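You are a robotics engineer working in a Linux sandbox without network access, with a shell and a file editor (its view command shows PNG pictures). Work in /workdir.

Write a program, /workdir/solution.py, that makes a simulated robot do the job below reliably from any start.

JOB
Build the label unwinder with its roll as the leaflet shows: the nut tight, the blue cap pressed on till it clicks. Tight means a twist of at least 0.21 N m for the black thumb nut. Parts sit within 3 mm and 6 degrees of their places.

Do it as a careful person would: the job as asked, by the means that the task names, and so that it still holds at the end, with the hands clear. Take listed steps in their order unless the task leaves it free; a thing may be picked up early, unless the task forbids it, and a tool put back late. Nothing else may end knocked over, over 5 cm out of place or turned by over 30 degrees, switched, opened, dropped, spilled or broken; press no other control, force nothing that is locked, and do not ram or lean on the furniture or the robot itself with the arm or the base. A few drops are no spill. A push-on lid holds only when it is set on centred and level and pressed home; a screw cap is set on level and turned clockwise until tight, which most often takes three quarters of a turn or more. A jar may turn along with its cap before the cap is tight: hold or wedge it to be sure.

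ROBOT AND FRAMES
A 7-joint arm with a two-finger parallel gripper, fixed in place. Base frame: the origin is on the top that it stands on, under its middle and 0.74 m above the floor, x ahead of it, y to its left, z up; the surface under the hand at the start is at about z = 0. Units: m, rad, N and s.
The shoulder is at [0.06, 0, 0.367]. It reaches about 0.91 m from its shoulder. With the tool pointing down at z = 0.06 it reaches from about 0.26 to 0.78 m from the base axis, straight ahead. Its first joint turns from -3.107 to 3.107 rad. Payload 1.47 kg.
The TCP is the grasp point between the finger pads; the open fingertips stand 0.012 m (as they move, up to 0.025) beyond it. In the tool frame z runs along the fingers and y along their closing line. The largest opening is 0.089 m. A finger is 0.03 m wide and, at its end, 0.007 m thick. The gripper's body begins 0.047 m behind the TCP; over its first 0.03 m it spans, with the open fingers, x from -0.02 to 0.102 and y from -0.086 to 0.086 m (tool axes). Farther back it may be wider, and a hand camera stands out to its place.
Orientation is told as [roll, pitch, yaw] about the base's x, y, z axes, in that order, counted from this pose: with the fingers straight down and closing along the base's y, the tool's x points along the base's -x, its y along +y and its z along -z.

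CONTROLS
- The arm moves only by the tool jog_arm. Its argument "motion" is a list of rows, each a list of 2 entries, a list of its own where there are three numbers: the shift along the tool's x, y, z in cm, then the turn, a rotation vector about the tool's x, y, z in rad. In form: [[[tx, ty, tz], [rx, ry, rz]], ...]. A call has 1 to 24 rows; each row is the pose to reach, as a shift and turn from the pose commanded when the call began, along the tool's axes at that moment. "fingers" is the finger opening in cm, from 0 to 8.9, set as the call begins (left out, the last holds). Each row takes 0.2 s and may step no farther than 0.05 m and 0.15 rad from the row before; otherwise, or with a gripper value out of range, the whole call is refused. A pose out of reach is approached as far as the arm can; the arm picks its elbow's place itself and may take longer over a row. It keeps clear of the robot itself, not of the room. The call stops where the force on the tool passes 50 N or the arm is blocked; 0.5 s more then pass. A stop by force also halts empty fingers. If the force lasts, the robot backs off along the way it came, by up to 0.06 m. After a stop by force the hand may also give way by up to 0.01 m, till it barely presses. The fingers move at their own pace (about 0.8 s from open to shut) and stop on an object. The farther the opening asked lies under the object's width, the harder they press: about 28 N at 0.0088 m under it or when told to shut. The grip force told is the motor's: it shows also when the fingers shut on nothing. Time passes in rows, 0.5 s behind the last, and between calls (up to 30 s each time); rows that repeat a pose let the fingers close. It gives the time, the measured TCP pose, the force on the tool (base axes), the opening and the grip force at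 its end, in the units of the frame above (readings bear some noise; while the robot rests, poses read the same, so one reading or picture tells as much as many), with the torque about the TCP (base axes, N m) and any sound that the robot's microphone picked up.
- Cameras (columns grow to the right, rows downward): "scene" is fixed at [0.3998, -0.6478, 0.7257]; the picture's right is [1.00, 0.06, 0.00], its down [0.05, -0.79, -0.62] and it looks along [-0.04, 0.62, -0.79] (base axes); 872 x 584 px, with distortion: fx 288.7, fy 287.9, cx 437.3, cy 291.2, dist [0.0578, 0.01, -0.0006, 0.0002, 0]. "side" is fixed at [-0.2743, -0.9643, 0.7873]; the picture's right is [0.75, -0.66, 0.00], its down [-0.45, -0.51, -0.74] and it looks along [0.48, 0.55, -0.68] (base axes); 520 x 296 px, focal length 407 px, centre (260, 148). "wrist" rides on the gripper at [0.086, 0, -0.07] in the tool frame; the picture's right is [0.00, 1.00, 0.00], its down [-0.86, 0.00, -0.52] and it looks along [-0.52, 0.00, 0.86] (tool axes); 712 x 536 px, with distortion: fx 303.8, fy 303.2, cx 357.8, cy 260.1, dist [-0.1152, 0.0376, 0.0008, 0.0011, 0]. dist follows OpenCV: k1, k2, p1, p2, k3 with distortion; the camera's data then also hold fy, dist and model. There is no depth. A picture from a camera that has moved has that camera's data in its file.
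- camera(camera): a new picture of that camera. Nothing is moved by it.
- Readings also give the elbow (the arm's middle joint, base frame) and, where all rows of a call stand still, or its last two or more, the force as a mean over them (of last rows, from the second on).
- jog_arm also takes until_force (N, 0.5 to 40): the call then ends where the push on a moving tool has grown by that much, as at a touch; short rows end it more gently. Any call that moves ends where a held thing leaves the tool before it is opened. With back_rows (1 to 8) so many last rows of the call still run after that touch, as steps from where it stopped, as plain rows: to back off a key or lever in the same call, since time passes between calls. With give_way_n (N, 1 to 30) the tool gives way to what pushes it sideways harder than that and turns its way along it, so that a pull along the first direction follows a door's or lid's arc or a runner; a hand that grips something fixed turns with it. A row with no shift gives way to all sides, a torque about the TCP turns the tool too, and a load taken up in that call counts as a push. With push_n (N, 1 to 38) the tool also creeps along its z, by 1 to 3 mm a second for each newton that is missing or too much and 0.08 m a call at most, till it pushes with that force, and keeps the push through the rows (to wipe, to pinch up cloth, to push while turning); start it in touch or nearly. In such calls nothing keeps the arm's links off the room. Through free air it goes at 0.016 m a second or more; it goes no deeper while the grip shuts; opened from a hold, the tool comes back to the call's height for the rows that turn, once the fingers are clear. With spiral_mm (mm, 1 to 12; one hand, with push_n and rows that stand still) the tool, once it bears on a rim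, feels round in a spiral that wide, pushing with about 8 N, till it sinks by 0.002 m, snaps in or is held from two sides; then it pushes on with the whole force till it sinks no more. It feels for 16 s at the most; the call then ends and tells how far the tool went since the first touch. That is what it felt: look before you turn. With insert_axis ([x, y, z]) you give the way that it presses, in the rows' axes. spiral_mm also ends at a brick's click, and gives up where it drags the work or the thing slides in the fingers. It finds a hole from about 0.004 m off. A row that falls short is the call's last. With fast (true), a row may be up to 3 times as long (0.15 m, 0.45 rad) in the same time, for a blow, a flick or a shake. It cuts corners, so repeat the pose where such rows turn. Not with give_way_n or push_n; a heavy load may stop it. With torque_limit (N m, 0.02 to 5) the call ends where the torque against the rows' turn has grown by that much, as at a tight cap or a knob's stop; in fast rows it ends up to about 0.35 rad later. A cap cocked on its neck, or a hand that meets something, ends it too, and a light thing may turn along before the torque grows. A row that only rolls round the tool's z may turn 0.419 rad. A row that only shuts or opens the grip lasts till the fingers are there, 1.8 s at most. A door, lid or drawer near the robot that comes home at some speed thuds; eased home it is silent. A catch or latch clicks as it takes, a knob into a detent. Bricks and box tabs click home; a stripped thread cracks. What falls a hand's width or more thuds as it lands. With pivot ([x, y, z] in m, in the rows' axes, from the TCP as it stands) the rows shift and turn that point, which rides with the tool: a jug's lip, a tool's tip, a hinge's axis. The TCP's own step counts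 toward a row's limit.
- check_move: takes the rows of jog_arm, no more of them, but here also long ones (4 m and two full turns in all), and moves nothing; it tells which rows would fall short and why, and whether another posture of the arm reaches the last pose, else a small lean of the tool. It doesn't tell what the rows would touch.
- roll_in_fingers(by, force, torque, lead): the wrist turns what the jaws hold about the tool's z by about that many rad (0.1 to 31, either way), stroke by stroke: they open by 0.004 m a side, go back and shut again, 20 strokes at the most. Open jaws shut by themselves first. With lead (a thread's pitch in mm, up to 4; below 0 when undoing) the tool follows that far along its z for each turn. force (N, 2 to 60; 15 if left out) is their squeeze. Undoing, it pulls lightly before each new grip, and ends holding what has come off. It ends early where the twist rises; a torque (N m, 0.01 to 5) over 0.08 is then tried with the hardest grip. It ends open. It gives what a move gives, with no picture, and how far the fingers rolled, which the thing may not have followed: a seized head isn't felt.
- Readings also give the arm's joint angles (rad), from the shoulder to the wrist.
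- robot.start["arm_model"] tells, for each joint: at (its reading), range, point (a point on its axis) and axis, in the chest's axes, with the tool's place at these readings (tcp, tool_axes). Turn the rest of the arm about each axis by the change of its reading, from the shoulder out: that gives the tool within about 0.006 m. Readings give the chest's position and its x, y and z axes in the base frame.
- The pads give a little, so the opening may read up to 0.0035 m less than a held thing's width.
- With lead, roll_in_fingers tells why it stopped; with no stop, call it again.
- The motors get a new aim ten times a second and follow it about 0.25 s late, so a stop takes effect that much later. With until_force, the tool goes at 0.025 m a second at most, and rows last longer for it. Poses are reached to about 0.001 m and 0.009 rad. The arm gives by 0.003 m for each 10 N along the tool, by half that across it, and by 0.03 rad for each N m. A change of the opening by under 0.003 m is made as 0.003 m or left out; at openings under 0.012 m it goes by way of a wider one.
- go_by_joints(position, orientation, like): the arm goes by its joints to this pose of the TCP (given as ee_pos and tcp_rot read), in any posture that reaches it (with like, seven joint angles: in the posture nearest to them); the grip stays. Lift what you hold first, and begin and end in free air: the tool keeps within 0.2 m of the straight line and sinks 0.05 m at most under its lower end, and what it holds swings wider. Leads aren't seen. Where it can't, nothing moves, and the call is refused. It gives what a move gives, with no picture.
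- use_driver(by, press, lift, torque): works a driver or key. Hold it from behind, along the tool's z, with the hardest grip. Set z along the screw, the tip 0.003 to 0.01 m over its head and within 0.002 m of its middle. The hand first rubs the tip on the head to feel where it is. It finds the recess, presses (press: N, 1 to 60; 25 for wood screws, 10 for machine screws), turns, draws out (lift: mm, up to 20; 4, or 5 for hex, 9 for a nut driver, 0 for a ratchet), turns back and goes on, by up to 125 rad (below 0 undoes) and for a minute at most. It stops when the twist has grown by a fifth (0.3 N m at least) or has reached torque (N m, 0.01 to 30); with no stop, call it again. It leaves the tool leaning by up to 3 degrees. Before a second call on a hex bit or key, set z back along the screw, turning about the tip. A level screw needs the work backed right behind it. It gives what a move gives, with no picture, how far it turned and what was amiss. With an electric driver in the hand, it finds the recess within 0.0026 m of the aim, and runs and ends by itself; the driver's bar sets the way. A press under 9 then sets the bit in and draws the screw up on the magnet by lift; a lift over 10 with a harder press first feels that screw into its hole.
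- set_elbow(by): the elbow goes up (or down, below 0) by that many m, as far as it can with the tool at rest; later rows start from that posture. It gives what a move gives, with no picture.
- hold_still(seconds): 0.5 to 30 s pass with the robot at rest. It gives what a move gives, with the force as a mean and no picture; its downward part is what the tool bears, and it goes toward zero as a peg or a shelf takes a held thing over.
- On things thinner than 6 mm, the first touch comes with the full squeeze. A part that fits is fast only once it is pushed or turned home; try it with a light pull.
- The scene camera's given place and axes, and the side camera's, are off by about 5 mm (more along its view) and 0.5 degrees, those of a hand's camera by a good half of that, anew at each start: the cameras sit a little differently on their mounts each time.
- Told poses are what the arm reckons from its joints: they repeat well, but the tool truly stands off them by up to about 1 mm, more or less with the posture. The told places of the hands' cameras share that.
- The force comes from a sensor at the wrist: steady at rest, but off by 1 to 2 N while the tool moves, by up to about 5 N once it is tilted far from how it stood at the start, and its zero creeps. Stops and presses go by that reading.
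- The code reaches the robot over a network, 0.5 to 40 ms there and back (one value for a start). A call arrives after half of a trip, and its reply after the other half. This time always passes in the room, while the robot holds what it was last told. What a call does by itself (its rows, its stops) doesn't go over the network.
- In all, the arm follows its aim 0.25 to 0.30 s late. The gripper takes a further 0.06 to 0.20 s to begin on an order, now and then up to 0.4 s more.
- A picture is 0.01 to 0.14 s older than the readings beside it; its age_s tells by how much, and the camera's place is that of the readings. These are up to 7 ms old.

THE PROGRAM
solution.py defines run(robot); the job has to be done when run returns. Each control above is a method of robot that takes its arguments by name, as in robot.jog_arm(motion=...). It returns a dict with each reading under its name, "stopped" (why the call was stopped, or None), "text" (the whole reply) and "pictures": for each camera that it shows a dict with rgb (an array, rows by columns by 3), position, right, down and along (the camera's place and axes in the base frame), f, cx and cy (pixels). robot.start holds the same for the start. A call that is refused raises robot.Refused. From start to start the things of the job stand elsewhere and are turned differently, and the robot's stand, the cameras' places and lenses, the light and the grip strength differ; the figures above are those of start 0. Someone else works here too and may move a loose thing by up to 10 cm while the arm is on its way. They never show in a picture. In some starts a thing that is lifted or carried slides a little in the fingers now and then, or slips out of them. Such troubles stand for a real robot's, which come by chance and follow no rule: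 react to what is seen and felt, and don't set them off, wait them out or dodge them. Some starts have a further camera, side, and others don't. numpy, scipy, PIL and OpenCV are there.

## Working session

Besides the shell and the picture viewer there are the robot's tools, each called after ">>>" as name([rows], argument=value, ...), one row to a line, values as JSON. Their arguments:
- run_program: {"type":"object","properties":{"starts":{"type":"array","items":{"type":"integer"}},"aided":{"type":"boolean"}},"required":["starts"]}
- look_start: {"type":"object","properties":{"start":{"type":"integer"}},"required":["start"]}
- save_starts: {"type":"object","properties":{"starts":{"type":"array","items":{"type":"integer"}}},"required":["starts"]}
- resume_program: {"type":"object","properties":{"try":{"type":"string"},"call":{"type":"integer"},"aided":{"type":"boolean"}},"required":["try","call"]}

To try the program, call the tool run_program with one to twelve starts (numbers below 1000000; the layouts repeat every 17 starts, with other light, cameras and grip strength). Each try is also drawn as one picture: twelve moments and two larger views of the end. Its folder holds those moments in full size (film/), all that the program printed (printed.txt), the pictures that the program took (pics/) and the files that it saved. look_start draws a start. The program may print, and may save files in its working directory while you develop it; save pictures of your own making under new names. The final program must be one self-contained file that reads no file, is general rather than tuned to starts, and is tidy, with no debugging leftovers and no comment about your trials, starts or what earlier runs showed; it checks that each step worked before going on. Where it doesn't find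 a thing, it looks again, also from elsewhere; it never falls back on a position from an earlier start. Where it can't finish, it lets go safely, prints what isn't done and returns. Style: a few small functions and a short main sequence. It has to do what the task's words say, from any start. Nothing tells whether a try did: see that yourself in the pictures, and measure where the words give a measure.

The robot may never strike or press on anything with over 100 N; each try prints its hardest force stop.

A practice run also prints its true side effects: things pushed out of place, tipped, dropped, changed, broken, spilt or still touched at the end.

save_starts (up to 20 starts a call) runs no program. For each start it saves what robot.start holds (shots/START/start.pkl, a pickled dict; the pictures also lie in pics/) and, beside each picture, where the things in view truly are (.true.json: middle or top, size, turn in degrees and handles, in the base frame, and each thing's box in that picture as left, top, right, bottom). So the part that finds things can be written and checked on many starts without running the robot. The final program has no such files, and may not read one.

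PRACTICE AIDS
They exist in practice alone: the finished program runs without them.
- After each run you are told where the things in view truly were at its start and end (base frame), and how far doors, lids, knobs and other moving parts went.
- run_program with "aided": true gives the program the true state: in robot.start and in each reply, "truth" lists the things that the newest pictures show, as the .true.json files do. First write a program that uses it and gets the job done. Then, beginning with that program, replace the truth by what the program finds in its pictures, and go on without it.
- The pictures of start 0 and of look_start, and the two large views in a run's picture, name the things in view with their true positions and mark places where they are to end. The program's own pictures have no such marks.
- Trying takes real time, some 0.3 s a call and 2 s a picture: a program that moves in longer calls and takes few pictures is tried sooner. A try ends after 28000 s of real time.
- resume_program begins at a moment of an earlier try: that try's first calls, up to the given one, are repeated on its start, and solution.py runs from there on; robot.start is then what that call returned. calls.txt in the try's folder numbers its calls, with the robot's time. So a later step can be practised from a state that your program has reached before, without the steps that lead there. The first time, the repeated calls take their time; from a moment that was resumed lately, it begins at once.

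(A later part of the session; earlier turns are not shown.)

>>> run_program(starts=[5,12,19], aided=true)

```text
start 5: the program ran to its end; ended at 844 s after 460 calls; force stops 0; side effects: none; picture: runs/016_start5/film.png
truly, at the start (base frame, m): unwinder base middle [0.281, -0.386, 0.055], turned 92.0 degrees; green bush middle [0.255, -0.186, 0.006], turned -84.0 degrees; grey platter middle [0.404, -0.186, 0.014], turned -115.0 degrees; narrow label roll middle [0.41, -0.533, 0.02], turned -167.0 degrees; orange flange middle [0.415, -0.406, 0.013], turned -175.0 degrees; red brake ring middle [0.219, -0.236, 0.005], turned 22.0 degrees; guide spool middle [0.279, -0.58, 0.026], turned -117.0 degrees; black thumb nut middle [0.394, -0.314, 0.015], turned -179.0 degrees; blue end cap middle [0.212, -0.744, 0.009], turned 88.0 degrees; green bottle middle [0.27, -0.06, 0.044], turned 35.0 degrees; pink bottle middle [0.2, -0.06, 0.044], turned -40.0 degrees; unwinder leaflet middle [0.593, -0.392, 0.133], turned -89.0 degrees; orange bottle middle [0.27, 0.01, 0.044], turned 10.0 degrees; purple bottle middle [0.34, 0.01, 0.044], turned 85.0 degrees; green bottle middle [0.2, 0.01, 0.044], turned -65.0 degrees
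truly, at the end (base frame, m): unwinder base middle [0.281, -0.386, 0.055], turned 92.0 degrees; green bush middle [0.282, -0.421, 0.02], turned -61.0 degrees; grey platter middle [0.282, -0.422, 0.04], turned -37.0 degrees; narrow label roll middle [0.281, -0.422, 0.05], turned -111.0 degrees; orange flange middle [0.281, -0.422, 0.075], turned -128.0 degrees; red brake ring middle [0.282, -0.422, 0.093], turned -178.0 degrees; guide spool middle [0.279, -0.58, 0.026], turned -117.0 degrees; black thumb nut middle [0.282, -0.421, 0.112], turned 83.0 degrees; blue end cap middle [0.212, -0.744, 0.009], turned 88.0 degrees; unwinder leaflet middle [0.593, -0.392, 0.133], turned -89.0 degrees
Trouble with the green bush: the hand did not get where it should (out of reach).
Trouble with the green bush: the hand did not get where it should (out of reach).
Trouble with the green bush: the hand did not get where it should (out of reach).
Trouble with the green bush: the hand did not get where it should (out of reach).
DROP grey platter lean 0.00 at [0.3908, -0.2082, 0.0504]
Trouble with the grey platter: dropped.
DROP label roll lean -1.29 at [0.3967, -0.5218, 0.1505]
Trouble with the label roll: dropped.
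DROP orange flange lean 0.00 at [0.374, -0.4097, 0.0894]
Trouble with the orange flange: dropped.
DROP red brake ring lean -0.83 at [0.2367, -0.2906, 0.0696]
Trouble with the red brake ring: dropped.
DROP black thumb nut lean -1.23 at [0.3824, -0.3234, 0.1094]
Trouble with the black thumb nut: dropped.
The nut bears a twist of 0.36 N m.
Trouble with the guide spool: it is not where it was seen.
Trouble with the guide spool: it is not where it was seen.
Trouble with the guide spool: it is not where it was seen.
Trouble with the guide spool: it is not where it was seen.
Trouble with the guide spool: it is not where it was seen.
Trouble with the guide spool: it is not where it was seen.
Not done: the guide spool could not be put on

start 12: the program ran to its end; ended at 273 s after 179 calls; force stops 0; side effects: none; picture: runs/016_start12/film.png
truly, at the start (base frame, m): unwinder base middle [0.26, 0.3, 0.055], turned -90.0 degrees; green bush middle [0.137, 0.277, 0.006], turned -61.0 degrees; grey platter middle [0.254, 0.508, 0.014], turned 169.0 degrees; narrow label roll middle [0.123, 0.35, 0.02], turned -148.0 degrees; orange flange middle [0.417, 0.216, 0.013], turned -113.0 degrees; red brake ring middle [0.427, 0.096, 0.005], turned 172.0 degrees; guide spool middle [0.325, 0.144, 0.026], turned 41.0 degrees; black thumb nut middle [0.228, 0.148, 0.015], turned -148.0 degrees; blue end cap middle [0.424, 0.376, 0.009], turned -149.0 degrees; pink bottle middle [0.2, 0.64, 0.044], turned -40.0 degrees; green bottle middle [0.27, 0.64, 0.044], turned 35.0 degrees; green bottle middle [0.2, 0.71, 0.044], turned -65.0 degrees
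truly, at the end (base frame, m): unwinder base middle [0.26, 0.3, 0.055], turned -90.0 degrees; green bush middle [0.26, 0.335, 0.02], turned -146.0 degrees; grey platter middle [0.249, 0.362, 0.06], turned -177.0 degrees; narrow label roll middle [0.123, 0.35, 0.02], turned -148.0 degrees; orange flange middle [0.417, 0.216, 0.013], turned -113.0 degrees; red brake ring middle [0.427, 0.096, 0.005], turned 172.0 degrees; guide spool middle [0.325, 0.144, 0.026], turned 41.0 degrees; black thumb nut middle [0.228, 0.148, 0.015], turned -148.0 degrees; blue end cap middle [0.424, 0.376, 0.009], turned -149.0 degrees; green bottle middle [0.27, 0.64, 0.044], turned 35.0 degrees; pink bottle middle [0.2, 0.64, 0.044], turned -40.0 degrees; unwinder leaflet middle [0.595, 0.344, 0.133], turned -89.0 degrees; orange bottle middle [0.27, 0.71, 0.044], turned 10.0 degrees; green bottle middle [0.2, 0.71, 0.044], turned -65.0 degrees; purple bottle middle [0.34, 0.71, 0.044], turned 85.0 degrees; purple bottle middle [0.27, 0.78, 0.044], turned -15.0 degrees
DROP green bush lean -0.61 at [0.1986, 0.306, 0.0697]
Trouble with the green bush: dropped.
DROP grey platter lean 0.00 at [0.259, 0.3695, 0.1701]
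Trouble with the grey platter: dropped.
Trouble with the grey platter: the hand did not get where it should (stopped in row 8: the force on the tool changed by as much as was asked; the commanded pose now lies on the row's line, as far alon
Trouble with the grey platter: the hand did not get where it should (stopped in row 8: the force on the tool changed by as much as was asked; the commanded pose now lies on the row's line, as far alon
Trouble with the grey platter: the hand did not get where it should (stopped in row 8: the force on the tool changed by as much as was asked; the commanded pose now lies on the row's line, as far alon
Trouble with the grey platter: the hand did not get where it should (stopped in row 8: the force on the tool changed by as much as was asked; the commanded pose now lies on the row's line, as far alon
Trouble with the grey platter: the hand did not get where it should (stopped in row 8: the force on the tool changed by as much as was asked; the commanded pose now lies on the row's line, as far alon
Not done: the grey platter could not be put on

start 19: the program ran to its end; ended at 405 s after 262 calls; force stops 0; side effects: unwinder flange is still touched; picture: runs/016_start19/film.png
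truly, at the start (base frame, m): unwinder base middle [0.482, 0.081, 0.055], turned 35.0 degrees; green bush middle [0.583, 0.269, 0.006], turned 126.0 degrees; grey platter middle [0.682, 0.156, 0.014], turned -119.0 degrees; narrow label roll middle [0.328, -0.02, 0.02], turned 45.0 degrees; orange flange middle [0.547, -0.061, 0.013], turned 131.0 degrees; red brake ring middle [0.299, 0.221, 0.005], turned 10.0 degrees; guide spool middle [0.376, -0.093, 0.026], turned -97.0 degrees; black thumb nut middle [0.415, -0.179, 0.015], turned -167.0 degrees; blue end cap middle [0.353, 0.132, 0.009], turned 178.0 degrees; unwinder leaflet middle [0.701, -0.134, 0.133], turned -135.0 degrees
truly, at the end (base frame, m): unwinder base middle [0.482, 0.081, 0.055], turned 35.0 degrees; green bush middle [0.453, 0.061, 0.02], turned 34.0 degrees; grey platter middle [0.453, 0.061, 0.04], turned 175.0 degrees; narrow label roll middle [0.453, 0.062, 0.05], turned 7.0 degrees; orange flange middle [0.529, -0.043, 0.013], turned 51.0 degrees; red brake ring middle [0.299, 0.221, 0.005], turned 10.0 degrees; guide spool middle [0.376, -0.093, 0.026], turned -97.0 degrees; black thumb nut middle [0.415, -0.179, 0.015], turned -167.0 degrees; blue end cap middle [0.353, 0.132, 0.009], turned 178.0 degrees; unwinder leaflet middle [0.701, -0.134, 0.133], turned -135.0 degrees; green bottle middle [0.714, 0.332, 0.044], turned -10.0 degrees; pink bottle middle [0.665, 0.382, 0.044], turned -85.0 degrees
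DROP green bush lean -1.11 at [0.5704, 0.2479, 0.0498]
Trouble with the green bush: dropped.
DROP grey platter lean 0.00 at [0.614, 0.1274, 0.0699]
Trouble with the grey platter: dropped.
Trouble with the label roll: the hand did not get where it should (out of reach).
DROP orange flange lean 0.00 at [0.4633, 0.0497, 0.1701]
Trouble with the orange flange: dropped.
Trouble with the orange flange: the hand did not get where it should (stopped in row 8: the force on the tool changed by as much as was asked; the commanded pose now lies on the row's line, as far alo
Trouble with the orange flange: the hand did not get where it should (stopped in row 8: the force on the tool changed by as much as was asked; the commanded pose now lies on the row's line, as far alo
Trouble with the orange flange: the hand did not get where it should (stopped in row 8: the force on the tool changed by as much as was asked; the commanded pose now lies on the row's line, as far alo
Trouble with the orange flange: the hand did not get where it should (stopped in row 8: the force on the tool changed by as much as was asked; the commanded pose now lies on the row's line, as far alo
Trouble with the orange flange: the hand did not get where it should (stopped in row 8: the force on the tool changed by as much as was asked; the commanded pose now lies on the row's line, as far alo
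Not done: the orange flange could not be put on
```

```bash
cd /workdir; cat > lk <<'E'
#!/bin/bash
# key lines only
W=${W:-150} ./lg "$@" | grep -v "^ fit \|go_by\|spot_lying\|spot_standing\| pic " | sed -E 's/ F=\[[^]]*\]//; s/ g=[0-9.]+//; s/the force on the tool/F/'
E
chmod +x lk; grep -h "measure_anyhow\|find_on_post" runs/016*/log.txt | cut -c1-170 | sed -E 's/ +/ /g' | grep -v "None (" | head -70
```

```text
 measure_anyhow green bush [214.5 329.2 14. ] tilt 0.0 yaw 0.0 truth [([0.215, 0.329, 0.02], 0, -104.0)] mid [0.2145 0.3292 0.02 ] (0.5s)
 find_on_post green bush -0.3 (0.0s)
 measure_anyhow grey platter [258. 363.6 52.1] tilt 56.2 yaw 91.4 truth [([0.258, 0.375, 0.059], 57, -168.0)] mid [0.258 0.3748 0.0596] (0.9s)
 measure_anyhow grey platter [257.1 360.5 53.5] tilt 60.2 yaw 86.8 truth [([0.257, 0.372, 0.06], 61, -170.0)] mid [0.2571 0.3723 0.0602] (0.9s)
 measure_anyhow grey platter [256. 358. 54.8] tilt 63.8 yaw 91.2 truth [([0.256, 0.37, 0.061], 65, -172.0)] mid [0.2561 0.3701 0.0608] (0.9s)
 measure_anyhow grey platter [255.2 355.3 56. ] tilt 67.6 yaw 85.3 truth [([0.255, 0.368, 0.061], 69, -173.0)] mid [0.2553 0.3678 0.0612] (1.0s)
 measure_anyhow grey platter [249.5 352.2 57.5] tilt 72.9 yaw 85.9 truth [([0.249, 0.365, 0.06], 73, -177.0)] mid [0.2494 0.3651 0.0614] (0.9s)
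 measure_anyhow green bush [553.2 240.3 0. ] tilt 0.0 yaw 0.0 truth [([0.552, 0.24, 0.006], 180, 105.0)] mid [0.5532 0.2403 0.006 ] (0.5s)
 find_on_post green bush 0.3 (0.0s)
 measure_anyhow grey platter [615.5 128.2 8.1] tilt 10.2 yaw -29.5 truth [([0.616, 0.129, 0.022], 10, -109.0)] mid [0.6175 0.1296 0.0214] (0.9s)
 find_on_post grey platter 0.7 (0.0s)
 measure_anyhow label roll [415.5 228.6 0. ] tilt 0.0 yaw 0.0 truth [([0.414, 0.228, 0.02], 0, 82.0)] mid [0.4155 0.2286 0.02 ] (0.7s)
 find_on_post label roll 0.2 (0.0s)
 measure_anyhow orange flange [526.8 -41.7 26.1] tilt 179.8 yaw -102.4 truth [([0.526, -0.041, 0.013], 180, 52.0)] mid [ 0.5268 -0.0418 0.0131] (1.1s)
 measure_anyhow orange flange [529.1 -42.4 26.1] tilt 179.7 yaw 171.0 truth [([0.528, -0.042, 0.013], 180, 52.0)] mid [ 0.5292 -0.0425 0.0131] (1.1s)
 measure_anyhow orange flange [529. -42.6 26. ] tilt 179.9 yaw 173.3 truth [([0.528, -0.042, 0.013], 180, 52.0)] mid [ 0.529 -0.0427 0.013 ] (1.1s)
 measure_anyhow orange flange [529.4 -42.8 26. ] tilt 179.8 yaw 172.5 truth [([0.528, -0.042, 0.013], 180, 51.0)] mid [ 0.5295 -0.0428 0.013 ] (1.1s)
 measure_anyhow orange flange [529.9 -42.8 26. ] tilt 179.9 yaw -7.0 truth [([0.529, -0.042, 0.013], 180, 52.0)] mid [ 0.5299 -0.0428 0.013 ] (1.1s)
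 measure_anyhow green bush [ 136.2 -318.9 0. ] tilt 0.0 yaw 0.0 truth [([0.136, -0.319, 0.006], 0, -119.0)] mid [ 0.1362 -0.3189 0.006 ] (0.5s)
 find_on_post green bush 0.4 (0.2s)
 measure_anyhow grey platter [ 392.7 -208.8 0. ] tilt 0.0 yaw 0.0 truth [([0.392, -0.209, 0.014], 0, -93.0)] mid [ 0.3927 -0.2088 0.0135] (0.9s)
 find_on_post grey platter 0.8 (0.0s)
 measure_anyhow label roll [ 396.1 -499.3 29.3] tilt 89.9 yaw 40.8 truth [([0.406, -0.517, 0.029], 90, -151.0)] mid [ 0.4058 -0.5168 0.0293] (0.7s)
 measure_anyhow label roll [ 151.9 -587.2 0. ] tilt 0.0 yaw 0.0 truth [([0.414, -0.533, 0.19], 90, -151.0)] mid [ 0.1519 -0.5872 0.02 ] (0.7s)
 find_on_post label roll 0.2 (0.0s)
 measure_anyhow orange flange [ 365.8 -410.7 2.1] tilt 10.1 yaw -5.6 truth [([0.368, -0.411, 0.015], 10, -172.0)] mid [ 0.3681 -0.4106 0.0149] (1.1s)
 find_on_post orange flange 0.8 (0.0s)
 measure_anyhow red brake ring [ 248.5 -316.7 14. ] tilt 0.0 yaw 0.0 truth [([0.248, -0.317, 0.019], 0, 29.0)] mid [ 0.2485 -0.3167 0.019 ] (0.5s)
 find_on_post red brake ring -0.4 (0.0s)
 measure_anyhow black thumb nut [ 376. -265.3 13.3] tilt 82.5 yaw -90.4 truth [([0.38, -0.279, 0.014], 79, 16.0)] mid [ 0.3795 -0.2785 0.0151] (0.7s)
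 measure_anyhow black thumb nut [ 358.6 -177.7 0. ] tilt 0.0 yaw 0.0 truth [([0.358, -0.178, 0.015], 0, 83.0)] mid [ 0.3586 -0.1777 0.0138] (0.7s)
 find_on_post black thumb nut 0.2 (0.0s)
 measure_anyhow guide spool [ 279.2 -580.1 0. ] tilt 0.0 yaw 0.0 truth [([0.279, -0.58, 0.026], 0, -117.0)] mid [ 0.2792 -0.5801 0.026 ] (1.0s)
 measure_anyhow guide spool [ 279.2 -580. 0. ] tilt 0.0 yaw 0.0 truth [([0.279, -0.58, 0.026], 0, -117.0)] mid [ 0.2792 -0.58 0.026 ] (1.0s)
 measure_anyhow guide spool [ 278.9 -579.9 0. ] tilt 0.0 yaw 0.0 truth [([0.279, -0.58, 0.026], 0, -117.0)] mid [ 0.2789 -0.5799 0.026 ] (1.0s)
 measure_anyhow guide spool [ 279.1 -580. 0. ] tilt 0.0 yaw 0.0 truth [([0.279, -0.58, 0.026], 0, -117.0)] mid [ 0.2791 -0.58 0.026 ] (1.0s)
 measure_anyhow guide spool [ 279. -580.1 0. ] tilt 0.0 yaw 0.0 truth [([0.279, -0.58, 0.026], 0, -117.0)] mid [ 0.279 -0.5801 0.026 ] (1.0s)
```

```bash
cd /workdir; ls; ls runs | tail -20; wc -l src/*.py; cat mk; cat src/a_head.py src/b_vision.py
```

```text
__pycache__
dev
lg
lk
mk
pics
runs
shots
solution.py
src
src_v1
start0
013_start11
013_start12
013_start13
013_start14
013_start15
013_start16
013_start17
013_start18
013_start19
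013_start20
013_start21
013_start4
014_start4
015_start0
015_start11
015_start13
015_start21
016_start12
016_start19
016_start5
  174 src/a_head.py
  189 src/b_vision.py
  125 src/c_fit.py
  172 src/d_arm.py
  218 src/e_bench.py
  386 src/f_job.py
 1264 total
#!/bin/bash
cd /workdir; cat src/[a-z]_*.py > solution.py
[ "$1" = final ] || cat dev/debug.py >> solution.py
[ "$1" = drop ] && { cat dev/drop.py; echo "SEED = ${2:-0}; LOW = ${3:-0.05}; DROP = (${4:-BUSH, PLATTER, ROLL, FLANGE, RING, NUT, SPOOL, CAP},)"; } >> solution.py
python3 -m py_compile solution.py; wc -l solution.py
"""Builds the label unwinder: bush, platter, roll, flange, brake ring and thumb nut go on the
tall spindle, guide spool and end cap on the short post.

Parts are found by colour and footprint, measured by fitting their outlines to the hand camera's
pictures, and threaded on under force control. Every step is checked and tried again if it failed.
Lengths are in m; a pose is a 4 x 4 matrix in the robot's base frame.
"""
from dataclasses import dataclass
from functools import partial
from itertools import product

import cv2
import numpy as np
from scipy import ndimage
from scipy.spatial.transform import Rotation


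class Trouble(Exception):
    """A step did not work."""


# ---------------------------------------------------------------- the things of the job

@dataclass(frozen=True)
class Post:
    offset: float       # from the plate's middle, along its length
    radius: float
    top: float


@dataclass(frozen=True)
class Part:
    name: str
    colour: str
    shape: tuple        # coaxial cylinders (radius, from, to), from the part's foot up
    bores: tuple        # radius of the hole in its foot and in its top
    width: float        # across, where the fingers take it
    tips: float         # height of the fingertips over its foot when it is held
    post: Post
    seat: float         # height of its foot over the bench when it is in place
    squeeze: float = 0.01   # how far under its width the fingers are told to go

    @property
    def radius(self):
        return max(r for r, _, _ in self.shape)

    @property
    def height(self):
        return self.shape[-1][2]

    @property
    def reversible(self):
        return self.shape[0][0] == self.shape[-1][0] and self.bores[0] == self.bores[1]


PLATE = np.array([0.2, 0.12, 0.014])
PLATE_ROUNDING = 0.003
SPINDLE = Post(-0.035, 0.004, 0.110)
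SHORT_POST = Post(0.075, 0.003, 0.085)
COLLAR = (0.008, 0.014, 0.022)

BUSH = Part("green bush", "green", ((0.012, 0, 0.012),), (0.0042, 0.0042), 0.024, 0.002, SPINDLE, 0.014)
PLATTER = Part("grey platter", "light", ((0.0455, 0, 0.0025), (0.012, 0.0025, 0.027)),
               (0.0042, 0.0042), 0.024, 0.013, SPINDLE, 0.026)
ROLL = Part("label roll", "light", ((0.0293, 0, 0.040),), (0.014, 0.014), 0.058, 0.018, SPINDLE, 0.029, 0.007)
FLANGE = Part("orange flange", "orange", ((0.012, 0, 0.008), (0.04, 0.008, 0.012), (0.015, 0.012, 0.026)),
              (0.0042, 0.0042), 0.030, 0.0145, SPINDLE, 0.0617)
RING = Part("red brake ring", "red", ((0.015, 0, 0.010),), (0.0042, 0.0042), 0.030, 0.002, SPINDLE, 0.0877, 0.007)
NUT = Part("black thumb nut", "dark", ((0.0118, 0, 0.018), (0.0158, 0.018, 0.0275)),
           (0.004, 0), 0.031, 0.013, SPINDLE, 0.0972)
SPOOL = Part("guide spool", "light", ((0.013, 0, 0.003), (0.010, 0.003, 0.049), (0.013, 0.049, 0.052)),
             (0.0032, 0.0032), 0.020, 0.005, SHORT_POST, 0.022)
CAP = Part("blue end cap", "blue", ((0.009, 0, 0.0138),), (0.003, 0), 0.018, 0.003, SHORT_POST, 0.075)
PARTS = (BUSH, PLATTER, ROLL, FLANGE, RING, NUT, SPOOL, CAP)
TIGHT = 0.21        # N m
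TRIES = 6           # for each part


# ---------------------------------------------------------------- geometry

UP = np.array([0.0, 0.0, 1.0])
TOOL_DOWN = np.diag([-1.0, 1.0, -1.0])


def make_pose(position, axes=np.eye(3)):
    pose = np.eye(4)
    pose[:3, :3], pose[:3, 3] = axes, position
    return pose


def turn(vector):
    return Rotation.from_rotvec(vector).as_matrix()


def apply(pose, points):
    return np.asarray(points) @ pose[:3, :3].T + pose[:3, 3]


def shifted(pose, by):
    return make_pose(pose[:3, 3] + by, pose[:3, :3])


def tool_pose(position, yaw, lean=0.0):
    """Fingers down, turned by yaw; a positive lean lowers the camera's side."""
    return make_pose(position, turn(yaw * UP) @ turn([0, -lean, 0]) @ TOOL_DOWN)


def tilted(position, heading, tilt):
    """A part's pose with its axis tipped towards a heading."""
    return make_pose(position, turn(heading * UP) @ turn([0, tilt, 0]))


def wrap(angle):
    return (angle + np.pi) % (2 * np.pi) - np.pi


def circle(radius, z, count):
    angle = np.linspace(0, 2 * np.pi, count, endpoint=False)
    return np.c_[radius * np.cos(angle), radius * np.sin(angle), np.full(count, z)]


def fingertip_reach(opening):
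    """How far the fingertips stand beyond the TCP; they swing on links."""
    return float(np.interp(opening, [0, 0.018, 0.031, 0.045, 0.058, 0.07, 0.089],
                           [0.0246, 0.0253, 0.025, 0.0238, 0.0218, 0.0188, 0.0125]))


def finger_boxes(opening):
    """Boxes (low corner, high corner) in the tool frame that hold the fingers and their links."""
    y, z = opening / 2, fingertip_reach(opening)
    one_side = (([-0.015, y, z - 0.02], [0.015, y + 0.008, z]),
                ([-0.016, y, z - 0.045], [0.016, y + 0.018, z - 0.02]),
                ([-0.02, y + 0.002, z - 0.058], [0.02, y + 0.03, z - 0.04]),
                ([-0.02, 0.02, -0.07], [0.02, max(y + 0.042, 0.062), z - 0.055]))
    return [np.array(box) * [1, side, 1] for box in one_side for side in (1, -1)]


def yaw_of(pose):
    return np.arctan2(-pose[0, 1], pose[1, 1])


def turn_between(start, goal):
    """The rotation vector, in the base frame, from one pose's axes to another's."""
    return Rotation.from_matrix(goal[:3, :3] @ start[:3, :3].T).as_rotvec()


def lean_of(pose):
    return np.arctan2(-pose[2, 0], -pose[2, 2])


def raised(pose, height):
    """A tool pose drawn back to a height, half upwards and half along the fingers."""
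    way = UP - pose[:3, 2]
    return shifted(pose, way * (height - pose[2, 3]) / way[2])


def box_points(box, spacing):
    """Points all over a box, which is given by two opposite corners."""
    ticks = [np.linspace(a, b, int(abs(b - a) / spacing) + 2) for a, b in np.transpose(box)]
    return np.array(list(product(*ticks)))


def box_distance(points, low, high):
    return np.maximum(low - points, points - high).max(-1)


def shape_distance(shape, points):
    """How far points lie outside a stack of cylinders; negative inside."""
    across, z = np.hypot(points[..., 0], points[..., 1]), points[..., 2]
    return np.min([np.maximum(across - r, np.maximum(low - z, z - high)) for r, low, high in shape], 0)


def shape_points(shape):
    return np.vstack([circle(r, z, 16) for r, low, high in shape for z in (low, high)])


# ---------------------------------------------------------------- pictures

MOUNT_SPREAD = np.array([0.003, 0.003, 0.003, 0.005, 0.005, 0.005])
WOOD = np.array([0.73, 0.575, 0.37])     # the bench's colour, as a unit vector
EDGE = 1.5              # the least step in colour per pixel that counts as an edge


def colour_features(rgb):
    """Warmth, greenness and brightness of each pixel, as logarithms relative to the bench's wood."""
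    log = np.log(cv2.GaussianBlur(rgb.astype(np.float32), (0, 0), 0.8) + 4)
    red, blue = log[..., 0] - log[..., 1], log[..., 2] - log[..., 1]
    features = np.dstack([red - blue, -red - blue, log.mean(2)])
    brown = (red - blue > 0.25) & (red > 0) & (red < 0.42) & (blue < -0.1) & (blue > -0.65) & (features[..., 2] > 3.3)
    wood = np.median(features[brown], 0) if brown.sum() > 2000 else np.array([0.43, 0.15, 4.5])
    return np.moveaxis(features - wood, 2, 0)


def colour_masks(rgb):
    warm, green, bright = colour_features(rgb)
    neutral = (warm < -0.24) & (warm > -1.05) & (np.abs(green + 0.08) < 0.28)
    return {"ground": (warm > -0.24) & (warm < 0.36) & (np.abs(green) < 0.2),
            "green": green > 0.4,
            "red": (green < -0.38) & (warm > -0.08),
            "orange": ((warm > 0.36) | (warm > 0.1) & (green < -0.2)) & (green > -0.62),
            "blue": (warm < -0.95) & (green > -0.6) & (green < 0.4),
            "light": neutral & (bright > -0.45),
            "dark": neutral & (bright < -0.35),
            "plate": neutral & (warm < -0.45) & (bright < 0.15)}


def camera_pose(picture):
    axes = np.column_stack([picture[k] for k in ("right", "down", "along")])
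    return make_pose(picture["position"], Rotation.from_matrix(axes).as_matrix())


class View:
    """A picture with its camera. The hand camera rides on a seat on the tool; mount holds that seat's small errors."""

    def __init__(self, picture, tool=None, opening=None, seat=None, mount=np.zeros(6)):
        self.told = camera_pose(picture) if tool is None else tool @ seat
        self.focal = np.array([picture["f"], picture.get("fy", picture["f"])])
        self.centre = np.array([picture["cx"], picture["cy"]])
        self.dist = picture.get("dist", np.zeros(5))
        self.mount, self.tool, self.opening = mount, tool, opening
        self.image = cv2.GaussianBlur(picture["rgb"].astype(np.float32), (0, 0), 0.7)
        self.masks = colour_masks(picture["rgb"])
        self.masks["picture"] = np.ones(self.image.shape[:2], bool)
        self.masks["seen"] = self.masks["picture"] if tool is None else ~self.hand_mask()

    @property
    def pose(self):
        return self.told @ make_pose(self.mount[:3], turn(self.mount[3:]))

    def project(self, points):
        local = apply(np.linalg.inv(self.pose), points)
        x, y = (local[..., k] / np.maximum(local[..., 2], 1e-4) for k in (0, 1))
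        k1, k2, p1, p2, k3 = self.dist
        r2 = np.minimum(x * x + y * y, 4)
        radial = 1 + r2 * (k1 + r2 * (k2 + r2 * k3))
        bent = np.stack([x * radial + 2 * p1 * x * y + p2 * (r2 + 2 * x * x),
                         y * radial + 2 * p2 * x * y + p1 * (r2 + 2 * y * y)], -1)
        return np.where(local[..., 2:] > 0.01, bent * self.focal + self.centre, -1e3)

    def hull_mask(self, point_sets, grow=0):
        """The pixels covered by some convex bodies, each given by points."""
        mask = np.zeros(self.image.shape[:2], np.uint8)
        for points in point_sets:
            pixels = self.project(points)
            if np.abs(pixels).max() < 5e3 and pixels.min() > -1e3:
                cv2.fillConvexPoly(mask, cv2.convexHull(np.round(pixels).astype(np.int32)), 1)
        return cv2.dilate(mask, np.ones((2 * grow + 1,) * 2, np.uint8)) > 0

    def hand_mask(self):
        corners = [apply(self.tool, list(product(*box.T))) for box in finger_boxes(self.opening)]
        mask = self.hull_mask(corners, grow=9)
        mask[int(0.86 * len(mask)):] = True
        return mask

    def shows(self, points):
        """Which points lie in the picture and not behind the hand."""
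        pixels = self.project(points)
        if self.tool is None:
            return self.sample("seen", pixels)
        local = apply(np.linalg.inv(self.tool), points)
        between = (np.abs(local[..., 1]) < self.opening / 2 - 0.0005) & (local[..., 2] > -0.02)
        return self.sample("seen", pixels) | between & self.sample("picture", pixels)

    def sample(self, mask, pixels):
        """A mask's values at some pixels; False outside the picture."""
        mask = self.masks[mask] if isinstance(mask, str) else mask
        column, row = np.moveaxis(np.round(np.clip(pixels, -9, 1e4)).astype(int), -1, 0)
        inside = (column >= 0) & (column < mask.shape[1]) & (row >= 0) & (row < mask.shape[0])
        return inside & mask[row * inside, column * inside]


# ---------------------------------------------------------------- finding things on the bench

CELL = 0.003


class Floor:
    """A square of the bench seen from above, put together from several views; ground gives its height."""

    def __init__(self, views, middle, half, ground=None):
        steps = np.arange(-half, half, CELL)
        self.cells = np.stack(np.meshgrid(middle[0] + steps, middle[1] + steps, [0.0], indexing="ij"), -1)[:, :, 0]
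        if ground:
            self.cells[..., 2] = ground(self.cells)
        self.views, self.pixels = views, {}

    def at(self, view, mask, z):
        key = (view, round(z / 0.006))
        if key not in self.pixels:
            self.pixels[key] = view.project(self.cells + 0.006 * key[1] * UP).astype(np.float32)
        return view.sample(mask, self.pixels[key])

    def evidence(self, colour, low, high):
        """Per cell: the share of views where that span of heights has the colour, and where the ground shows."""
        seen, full, clear = np.zeros((3, *self.cells.shape[:2]), np.float32)
        for view in self.views:
            both = self.at(view, "seen", low) & self.at(view, "seen", high)
            seen += both
            full += both & self.at(view, colour, low) & self.at(view, colour, high)
            clear += both & (self.at(view, "ground", low) | self.at(view, "ground", high))
        return full / np.maximum(seen, 1), np.minimum(1, 1.5 * clear / np.maximum(seen, 1))

    def best(self, colour, low, high, footprints, taken=False):
        """Score, place and index of the footprint that is best filled with the colour and ringed by ground."""
        full, clear = self.evidence(colour, low, high)
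        full, clear = np.where(taken, 0, full), np.where(taken, 1, clear)
        found = []
        for index, depth in enumerate(footprints):
            inner, ring = (k.astype(np.float32) for k in (depth > 0.001, (depth < -0.002) & (depth > -0.008)))
            score = cv2.filter2D(full, -1, inner / inner.sum()) * cv2.filter2D(clear, -1, ring / ring.sum())
            score = cv2.GaussianBlur(score, (0, 0), 0.6)
            cell = np.unravel_index(score.argmax(), score.shape)
            found.append((float(score[cell]), self.cells[cell], index))
        return max(found, key=lambda f: f[0])


def kernel_cells(half):
    steps = CELL * np.arange(-int(half / CELL) - 4, int(half / CELL) + 5)
    return np.stack(np.meshgrid(steps, steps, indexing="ij"), -1)


def disc(radius):
    """A footprint: how deep inside it each cell lies."""
    return radius - np.linalg.norm(kernel_cells(radius), axis=-1)


def rectangle(size, yaw):
    local = kernel_cells(np.hypot(*size) / 2) @ turn(yaw * UP)[:2, :2]
    return (np.array(size) / 2 - np.abs(local)).min(-1)


def spot_standing(floor, part, taken):
    """Score and rough place of a part that stands on the ground, outside the cells that are taken."""
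    widest = [c for c in part.shape if c[0] == part.radius]
    return floor.best(part.colour, widest[0][1], widest[-1][2], [disc(part.radius)], taken)[:2]


def spot_lying(floor, part, taken):
    footprints = [rectangle((part.height, 2 * part.radius), yaw) for yaw in np.arange(0, np.pi, np.pi / 8)]
    return floor.best(part.colour, part.radius, part.radius, footprints, taken)[:2]


def spot_plate(floor):
    """Score and rough pose of the base plate, up to half a turn."""
    yaws = np.arange(0, np.pi, np.pi / 45)
    score, place, index = floor.best("plate", 0.008, PLATE[2], [rectangle(PLATE[:2], yaw) for yaw in yaws])
    return score, tilted(place, yaws[index], 0)


def post_contrast(view, plate):
    """How much the picture shows something thin where this pose of the plate has its posts."""
    contrast = 0
    for post in (SPINDLE, SHORT_POST):
        axis = apply(plate, [[post.offset, 0, z] for z in np.arange(0.018, post.top, 0.004)])
        aside = np.cross(axis[0] - view.pose[:3, 3], UP)
        aside *= 2 * post.radius / np.linalg.norm(aside)
        axis = axis[view.shows(axis)]
        if len(axis):
            grid = view.project(axis[:, None] + np.array([-1, -0.25, 0, 0.25, 1])[:, None] * aside).astype(np.float32)
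            colours = cv2.remap(view.image, grid[..., 0], grid[..., 1], cv2.INTER_LINEAR)
            steps = np.abs(colours[:, 1:4, None] - colours[:, None, [0, 4]]).sum(-1)
            contrast += np.minimum(steps.min(2).max(1), 40).sum()
    return contrast
```

```bash
cd /workdir; cat src/c_fit.py src/d_arm.py
```

```text
# ---------------------------------------------------------------- measuring by outlines

def in_sight(shape, points, eye):
    """Which points a stack of cylinders neither hides from eye nor stands behind."""
    rays = (eye - points) / np.linalg.norm(eye - points, axis=1)[:, None]
    return shape_distance(shape, points[:, None] + np.arange(-0.06, 0.1, 0.001)[:, None] * rays[:, None]).min(1) > -0.0002


def silhouette(shape, eye):
    """Points and tangents of the outline that a stack of cylinders shows to eye, in the stack's frame."""
    points, tangents = [], []
    bearing, distance = np.arctan2(eye[1], eye[0]), np.hypot(eye[0], eye[1])
    for radius, low, high in shape:
        for z in (low, high):
            points.append(circle(radius, z, int(24 + 1500 * radius)))
            tangents.append(np.cross(UP, points[-1]) / radius)
        for side in (1, -1) if distance > radius else ():
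            angle = bearing + side * np.arccos(radius / distance)
            points.append(radius * np.array([np.cos(angle), np.sin(angle), 0]) + np.arange(low, high, 0.002)[:, None] * UP)
            tangents.append(np.tile(UP, (len(points[-1]), 1)))
    points, tangents = np.vstack(points), np.vstack(tangents)
    keep = in_sight(shape, points, eye)
    return points[keep], tangents[keep]


def part_outline(part, eye):
    """A part's silhouette, with the hole in whichever end faces the eye."""
    points, tangents = silhouette(part.shape, eye)
    for bore, z, facing in zip(part.bores, (0, part.height), (-eye[2], eye[2] - part.height)):
        if bore and facing > 0.3 * np.hypot(eye[0], eye[1]):
            hole = circle(bore, z, 24)
            points, tangents = np.vstack([points, hole]), np.vstack([tangents, np.cross(UP, hole) / bore])
    return points, tangents


def plate_outline(eye):
    """The plate's rounded top edges; those facing the eye merge with their shadows and are left out."""
    points, tangents = [], []
    for axis, side in product((0, 1), (1, -1)):
        out = side * np.eye(3)[axis]
        if eye @ out < PLATE[axis] / 2:
            tangent = np.cross(UP, out)
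            middle = out * (PLATE[axis] / 2 - PLATE_ROUNDING) + UP * (PLATE[2] - PLATE_ROUNDING)
            graze = np.cross(eye - middle, tangent)
            graze *= np.sign(graze @ out) * PLATE_ROUNDING / np.linalg.norm(graze)
            half = PLATE[1 - axis] / 2 - 0.008
            points.append(middle + graze + np.arange(-half, half, 0.003)[:, None] * tangent)
            tangents.append(np.tile(tangent, (len(points[-1]), 1)))
    return np.vstack(points), np.vstack(tangents)


def base_outline(stacks, eye):
    """The plate's outline and those of the stacks on it, each given as its foot and its shape."""
    pieces = [plate_outline(eye)]
    for foot, shape in stacks:
        points, tangents = silhouette(shape, eye - foot)
        pieces.append((points + foot, tangents))
    points, tangents = map(np.vstack, zip(*pieces))
    keep = np.all([in_sight(shape, points - foot, eye - foot) for foot, shape in stacks], 0)
    return points[keep], tangents[keep]


def find_edges(view, outline, pose, reach, hidden=None):
    """For the outline's points in plain view: the point, the nearest strong edge, its normal and its strength."""
    points, tangents = outline(apply(np.linalg.inv(pose), view.pose[:3, 3]))
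    keep = view.shows(apply(pose, points))
    if hidden is not None:
        keep &= ~view.sample(view.hull_mask(hidden, grow=3), view.project(apply(pose, points)))
    points, tangents = points[keep], tangents[keep]
    if not len(points):
        return points, np.zeros((0, 2)), np.zeros((0, 2)), np.zeros(0)
    pixels = view.project(apply(pose, points))
    along = view.project(apply(pose, points + 1e-4 * tangents)) - pixels
    along /= np.linalg.norm(along, axis=1)[:, None] + 1e-12
    normal = along[:, ::-1] * [-1, 1]
    steps = np.arange(-reach - 1, reach + 1.1, 0.5)
    profile = 0
    for aside in (-1, 0, 1):
        grid = (pixels[:, None] + steps[:, None] * normal[:, None] + aside * along[:, None]).astype(np.float32)
        profile = profile + cv2.remap(view.image, grid[..., 0], grid[..., 1], cv2.INTER_CUBIC, None, cv2.BORDER_REPLICATE) / 3
    change = profile[:, 2:] - profile[:, :-2]
    shade = (change @ WOOD)[..., None] * WOOD        # the share that a shadow on the bench could cause
    slope, steps = np.linalg.norm(change - 0.65 * shade, axis=2), steps[1:-1]
    peak = 1 + np.argmax((slope * np.exp(-0.5 * (steps / reach) ** 2))[:, 1:-1], 1)
    before, at, after = (slope[np.arange(len(peak)), peak + k] for k in (-1, 0, 1))
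    offset = steps[peak] + 0.5 * np.clip(0.5 * (before - after) / np.minimum(before - 2 * at + after, -1e-6), -1, 1)
    return points, pixels + offset[:, None] * normal, normal, at


def fit_outline(views, outline, guess, spread, reach=6, hidden=None, axes=np.eye(3), calibrate=False):
    """The pose that lays an outline on the pictures' edges, and the share of the outline that fits there.

    spread tells how far the pose may differ from the guess: shifts along and turns about the three axes.
    With calibrate, the hand camera's mount is fitted along with it.
    """
    scale = np.r_[spread, MOUNT_SPREAD] if calibrate else np.array(spread, float)
    free = np.flatnonzero(scale)

    def pose_of(values):
        full = np.zeros(len(scale))
        full[free] = values * scale[free]
        if calibrate:
            views[0].mount[:] = full[6:]
        return make_pose(guess[:3, 3] + axes @ full[:3], turn(axes @ full[3:6]) @ guess[:3, :3])

    def misfit(values, edges):
        pose = pose_of(values)
        return np.concatenate([((view.project(apply(pose, points)) - pixels) * normal).sum(1)
                               for view, (points, pixels, normal, _) in zip(views, edges)])

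    values = np.r_[np.zeros(6), views[0].mount / MOUNT_SPREAD][free]
    for span in (reach, reach, (reach + 2) / 2, 2, 2):
        edges = [find_edges(view, outline, pose_of(values), span, hidden) for view in views]
        strong = np.concatenate([strength >= EDGE for *_, strength in edges])
        errors = misfit(values, edges)
        slopes = np.transpose([(misfit(values + step, edges) - errors) / 0.01 for step in 0.01 * np.eye(len(values))])
        change = np.zeros(len(values))
        for tolerance in (span, span / 2, span / 4, span / 4):
            weights = strong / (1 + ((errors + slopes @ change) / tolerance) ** 2) * 150 * len(views) / max(len(errors), 25)
            change = -np.linalg.solve(slopes.T * weights @ slopes + np.eye(len(values)), slopes.T * weights @ errors + values)
        values = values + change
    fitting = strong & (np.abs(misfit(values, edges)) < 1)
    return pose_of(values), float(fitting.sum() / max(len(fitting), 25))


# ---------------------------------------------------------------- the arm

STILL = [[0, 0, 0], [0, 0, 0]]
STRETCHED = 0.72        # the elbow's angle where the arm is too straight to work well
TRAVEL_HEIGHT = 0.2
WIDEST = 0.089


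class Kinematics:
    """The arm's joints, kept in the postures where the upper arm is not twisted."""

    def __init__(self, start):
        model = start["arm_model"]
        chest = make_pose(start["chest position"], np.transpose(start["chest axes"]))
        self.points, self.axes = apply(chest, model["point"]), np.array(model["axis"]) @ chest[:3, :3].T
        self.angles, self.limits = np.array(model["at"]), np.array(model["range"])
        self.tool = chest @ make_pose(model["tcp"], Rotation.from_matrix(np.transpose(model["tool_axes"])).as_matrix())
        self.column = self.points[0, :2]

    def polar(self, position):
        """Distance and bearing from the first joint's axis."""
        x, y = position[:2] - self.column
        return np.hypot(x, y), np.arctan2(y, x)

    def forward(self, joints):
        moved, points, axes = np.eye(4), [], []
        for point, axis, spin in zip(self.points, self.axes, turn(self.axes * (joints - self.angles)[:, None])):
            points.append(apply(moved, point))
            axes.append(moved[:3, :3] @ axis)
            moved = moved @ make_pose(point - spin @ point, spin)
        return moved @ self.tool, np.array(points), np.array(axes)

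    def solve(self, pose):
        """Joint angles that reach a pose with some room to spare, or None."""
        bearing = self.polar(pose[:3, 3] - 0.2 * pose[:3, 2])[1]
        joints = np.array([bearing, 0.3, 0, 1.3, 0, 1.5, np.pi + bearing - yaw_of(pose)])
        for _ in range(25):
            tool, points, axes = self.forward(joints)
            error = np.r_[pose[:3, 3] - tool[:3, 3], 0.3 * turn_between(tool, pose)]
            if np.linalg.norm(error) < 2e-4:
                joints[6] = wrap(joints[6])
                inside = np.all((joints > self.limits[:, 0] + 0.04) & (joints < self.limits[:, 1] - 0.04))
                return joints if inside and joints[3] > STRETCHED else None
            jacobian = np.c_[np.cross(axes, tool[:3, 3] - points), 0.3 * axes].T * [1, 1, 0, 1, 1, 1, 1]
            step = jacobian.T @ np.linalg.solve(jacobian @ jacobian.T + 1e-5 * np.eye(6), error)
            joints = joints + step / max(1, np.abs(step).max() / 0.5)
        return None


class Arm(Kinematics):
    """Moves the robot and keeps its latest readings."""

    def __init__(self, robot):
        super().__init__(robot.start)
        self.robot, self.state = robot, robot.start
        self.seat = np.linalg.inv(self.pose) @ camera_pose(robot.start["pictures"]["wrist"])
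        self.mount = np.zeros(6)
        self.aim = self.pose        # the commanded pose, from which rows count
        self.held = None            # the pose of the held part in the tool frame
        self.least_width = 0        # a narrower opening means that the fingers have lost it

    @property
    def pose(self):
        return make_pose(self.state["ee_pos"], Rotation.from_euler("xyz", self.state["tcp_rot"]).as_matrix() @ TOOL_DOWN)

    @property
    def height(self):
        return self.state["ee_pos"][2]

    def call(self, control, aim=None, **arguments):
        """Works a control that ends at aim (by default, where the hand is) and notices a lost part."""
        self.state, aim = getattr(self.robot, control)(**arguments), self.aim if aim is None else aim
        self.aim = aim if not self.state["stopped"] and self.is_at(aim, 0.0015) else self.pose
        if self.state["width"] < self.least_width:
            self.held, self.least_width = None, 0
            raise Trouble("the fingers hold nothing")
        return self.state

    def is_at(self, pose, within):
        return max(np.linalg.norm((self.pose - pose)[:3, 3]), 0.07 * np.linalg.norm(turn_between(self.pose, pose))) < within

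    def look(self):
        picture = self.robot.camera(camera="wrist")["pictures"]["wrist"]
        return View(picture, self.pose, self.state["width"], self.seat, self.mount)

    def open(self, opening):
        self.held, self.least_width = None, 0
        if abs(opening - self.state["width"]) > 0.002:
            self.call("jog_arm", motion=[STILL] * 3, fingers=100 * min(opening, WIDEST))

    def grip(self, width, squeeze):
        self.least_width = max(width - 0.75 * squeeze, 0.002)
        self.call("jog_arm", motion=[STILL] * 4, fingers=100 * max(width - squeeze, 0))

    def glide(self, goal, step=0.025, **options):
        """Goes straight to a pose; tells whether nothing stopped it."""
        for _ in range(6):
            relative = np.linalg.inv(self.aim) @ goal
            shift, spin = relative[:3, 3], Rotation.from_matrix(relative[:3, :3]).as_rotvec()
            count = int(max(np.linalg.norm(shift) / step, np.linalg.norm(spin) / 0.1)) + 1
            shares = np.arange(1, min(count, 24) + 1) / count
            rows = [[(100 * share * shift).tolist(), (share * spin).tolist()] for share in shares]
            end = self.aim @ make_pose(shares[-1] * shift, turn(shares[-1] * spin))
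            if self.call("jog_arm", end, motion=rows, **options)["stopped"]:
                return False
            if count <= 24 and self.is_at(goal, 0.004):
                return True
        return False

    def move(self, goal, **options):
        if not self.glide(goal, **options):
            raise Trouble(f"the hand did not get where it should ({self.state['stopped'] or 'out of reach'})")

    def hop(self, goal):
        """Goes to a pose by the joints, or straight if they find no way."""
        joints = self.solve(goal)
        if joints is None:
            raise Trouble("a pose is out of reach")
        angles = Rotation.from_matrix(goal[:3, :3] @ TOOL_DOWN).as_euler("xyz")
        try:
            self.call("go_by_joints", goal, position=goal[:3, 3].tolist(), orientation=angles.tolist(), like=joints.tolist())
        except self.robot.Refused:
            self.move(goal)
        if self.state["stopped"]:
            raise Trouble(f"the arm was stopped ({self.state['stopped']})")

    def rise(self):
        if self.height < TRAVEL_HEIGHT - 0.01:
            self.move(raised(self.aim, TRAVEL_HEIGHT))

    def travel(self, goal):
        """Rises, goes over everything on the bench in short hops, and comes down to a pose."""
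        self.rise()
        above = raised(goal, max(TRAVEL_HEIGHT, goal[2, 3]))
        if not self.is_at(above, 0.03):
            start, end = self.off_column(self.pose), self.off_column(above)
            if start is not None:
                self.move(start)
            self.hop_along(self.pose, above if end is None else end)
        if not self.is_at(above, 0.002):
            self.move(above)
        if goal[2, 3] < above[2, 3]:
            self.move(goal)

    def off_column(self, pose):
        """For a pose too near the robot for the hand to swing round: one farther out."""
        wrist = pose[:3, 3] - 0.15 * pose[:3, 2]
        return shifted(pose, self.within_reach(wrist) - wrist) if self.polar(wrist)[0] < 0.28 else None

    def hop_along(self, start, end):
        count = int(np.linalg.norm(end[:3, 3] - start[:3, 3]) / 0.22) + 1
        for share in np.arange(1, count) / count:
            position = self.within_reach(start[:3, 3] + share * (end[:3, 3] - start[:3, 3]))
            twist, lean = ((1 - share) * f(start) + share * f(end) for f in (self.twist_of, lean_of))
            between = self.twisted(position, twist, lean)
            self.hop(between if self.solve(between) is not None else self.twisted(position, np.clip(twist, -2.4, 2.4), lean))
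        self.hop(end)

    def twist_of(self, pose):
        """How far the camera is turned away from pointing outwards; about the last joint's angle."""
        return wrap(np.pi + self.polar(pose[:3, 3])[1] - yaw_of(pose))

    def twisted(self, position, twist, lean=0.0):
        return tool_pose(position, np.pi + self.polar(position)[1] - twist, lean)

    def within_reach(self, position):
        """The nearest place where the hand can turn freely."""
        distance, bearing = self.polar(position)
        distance = np.clip(distance, 0.29, 0.66)
        return np.r_[self.column + distance * np.array([np.cos(bearing), np.sin(bearing)]), position[2]]
```

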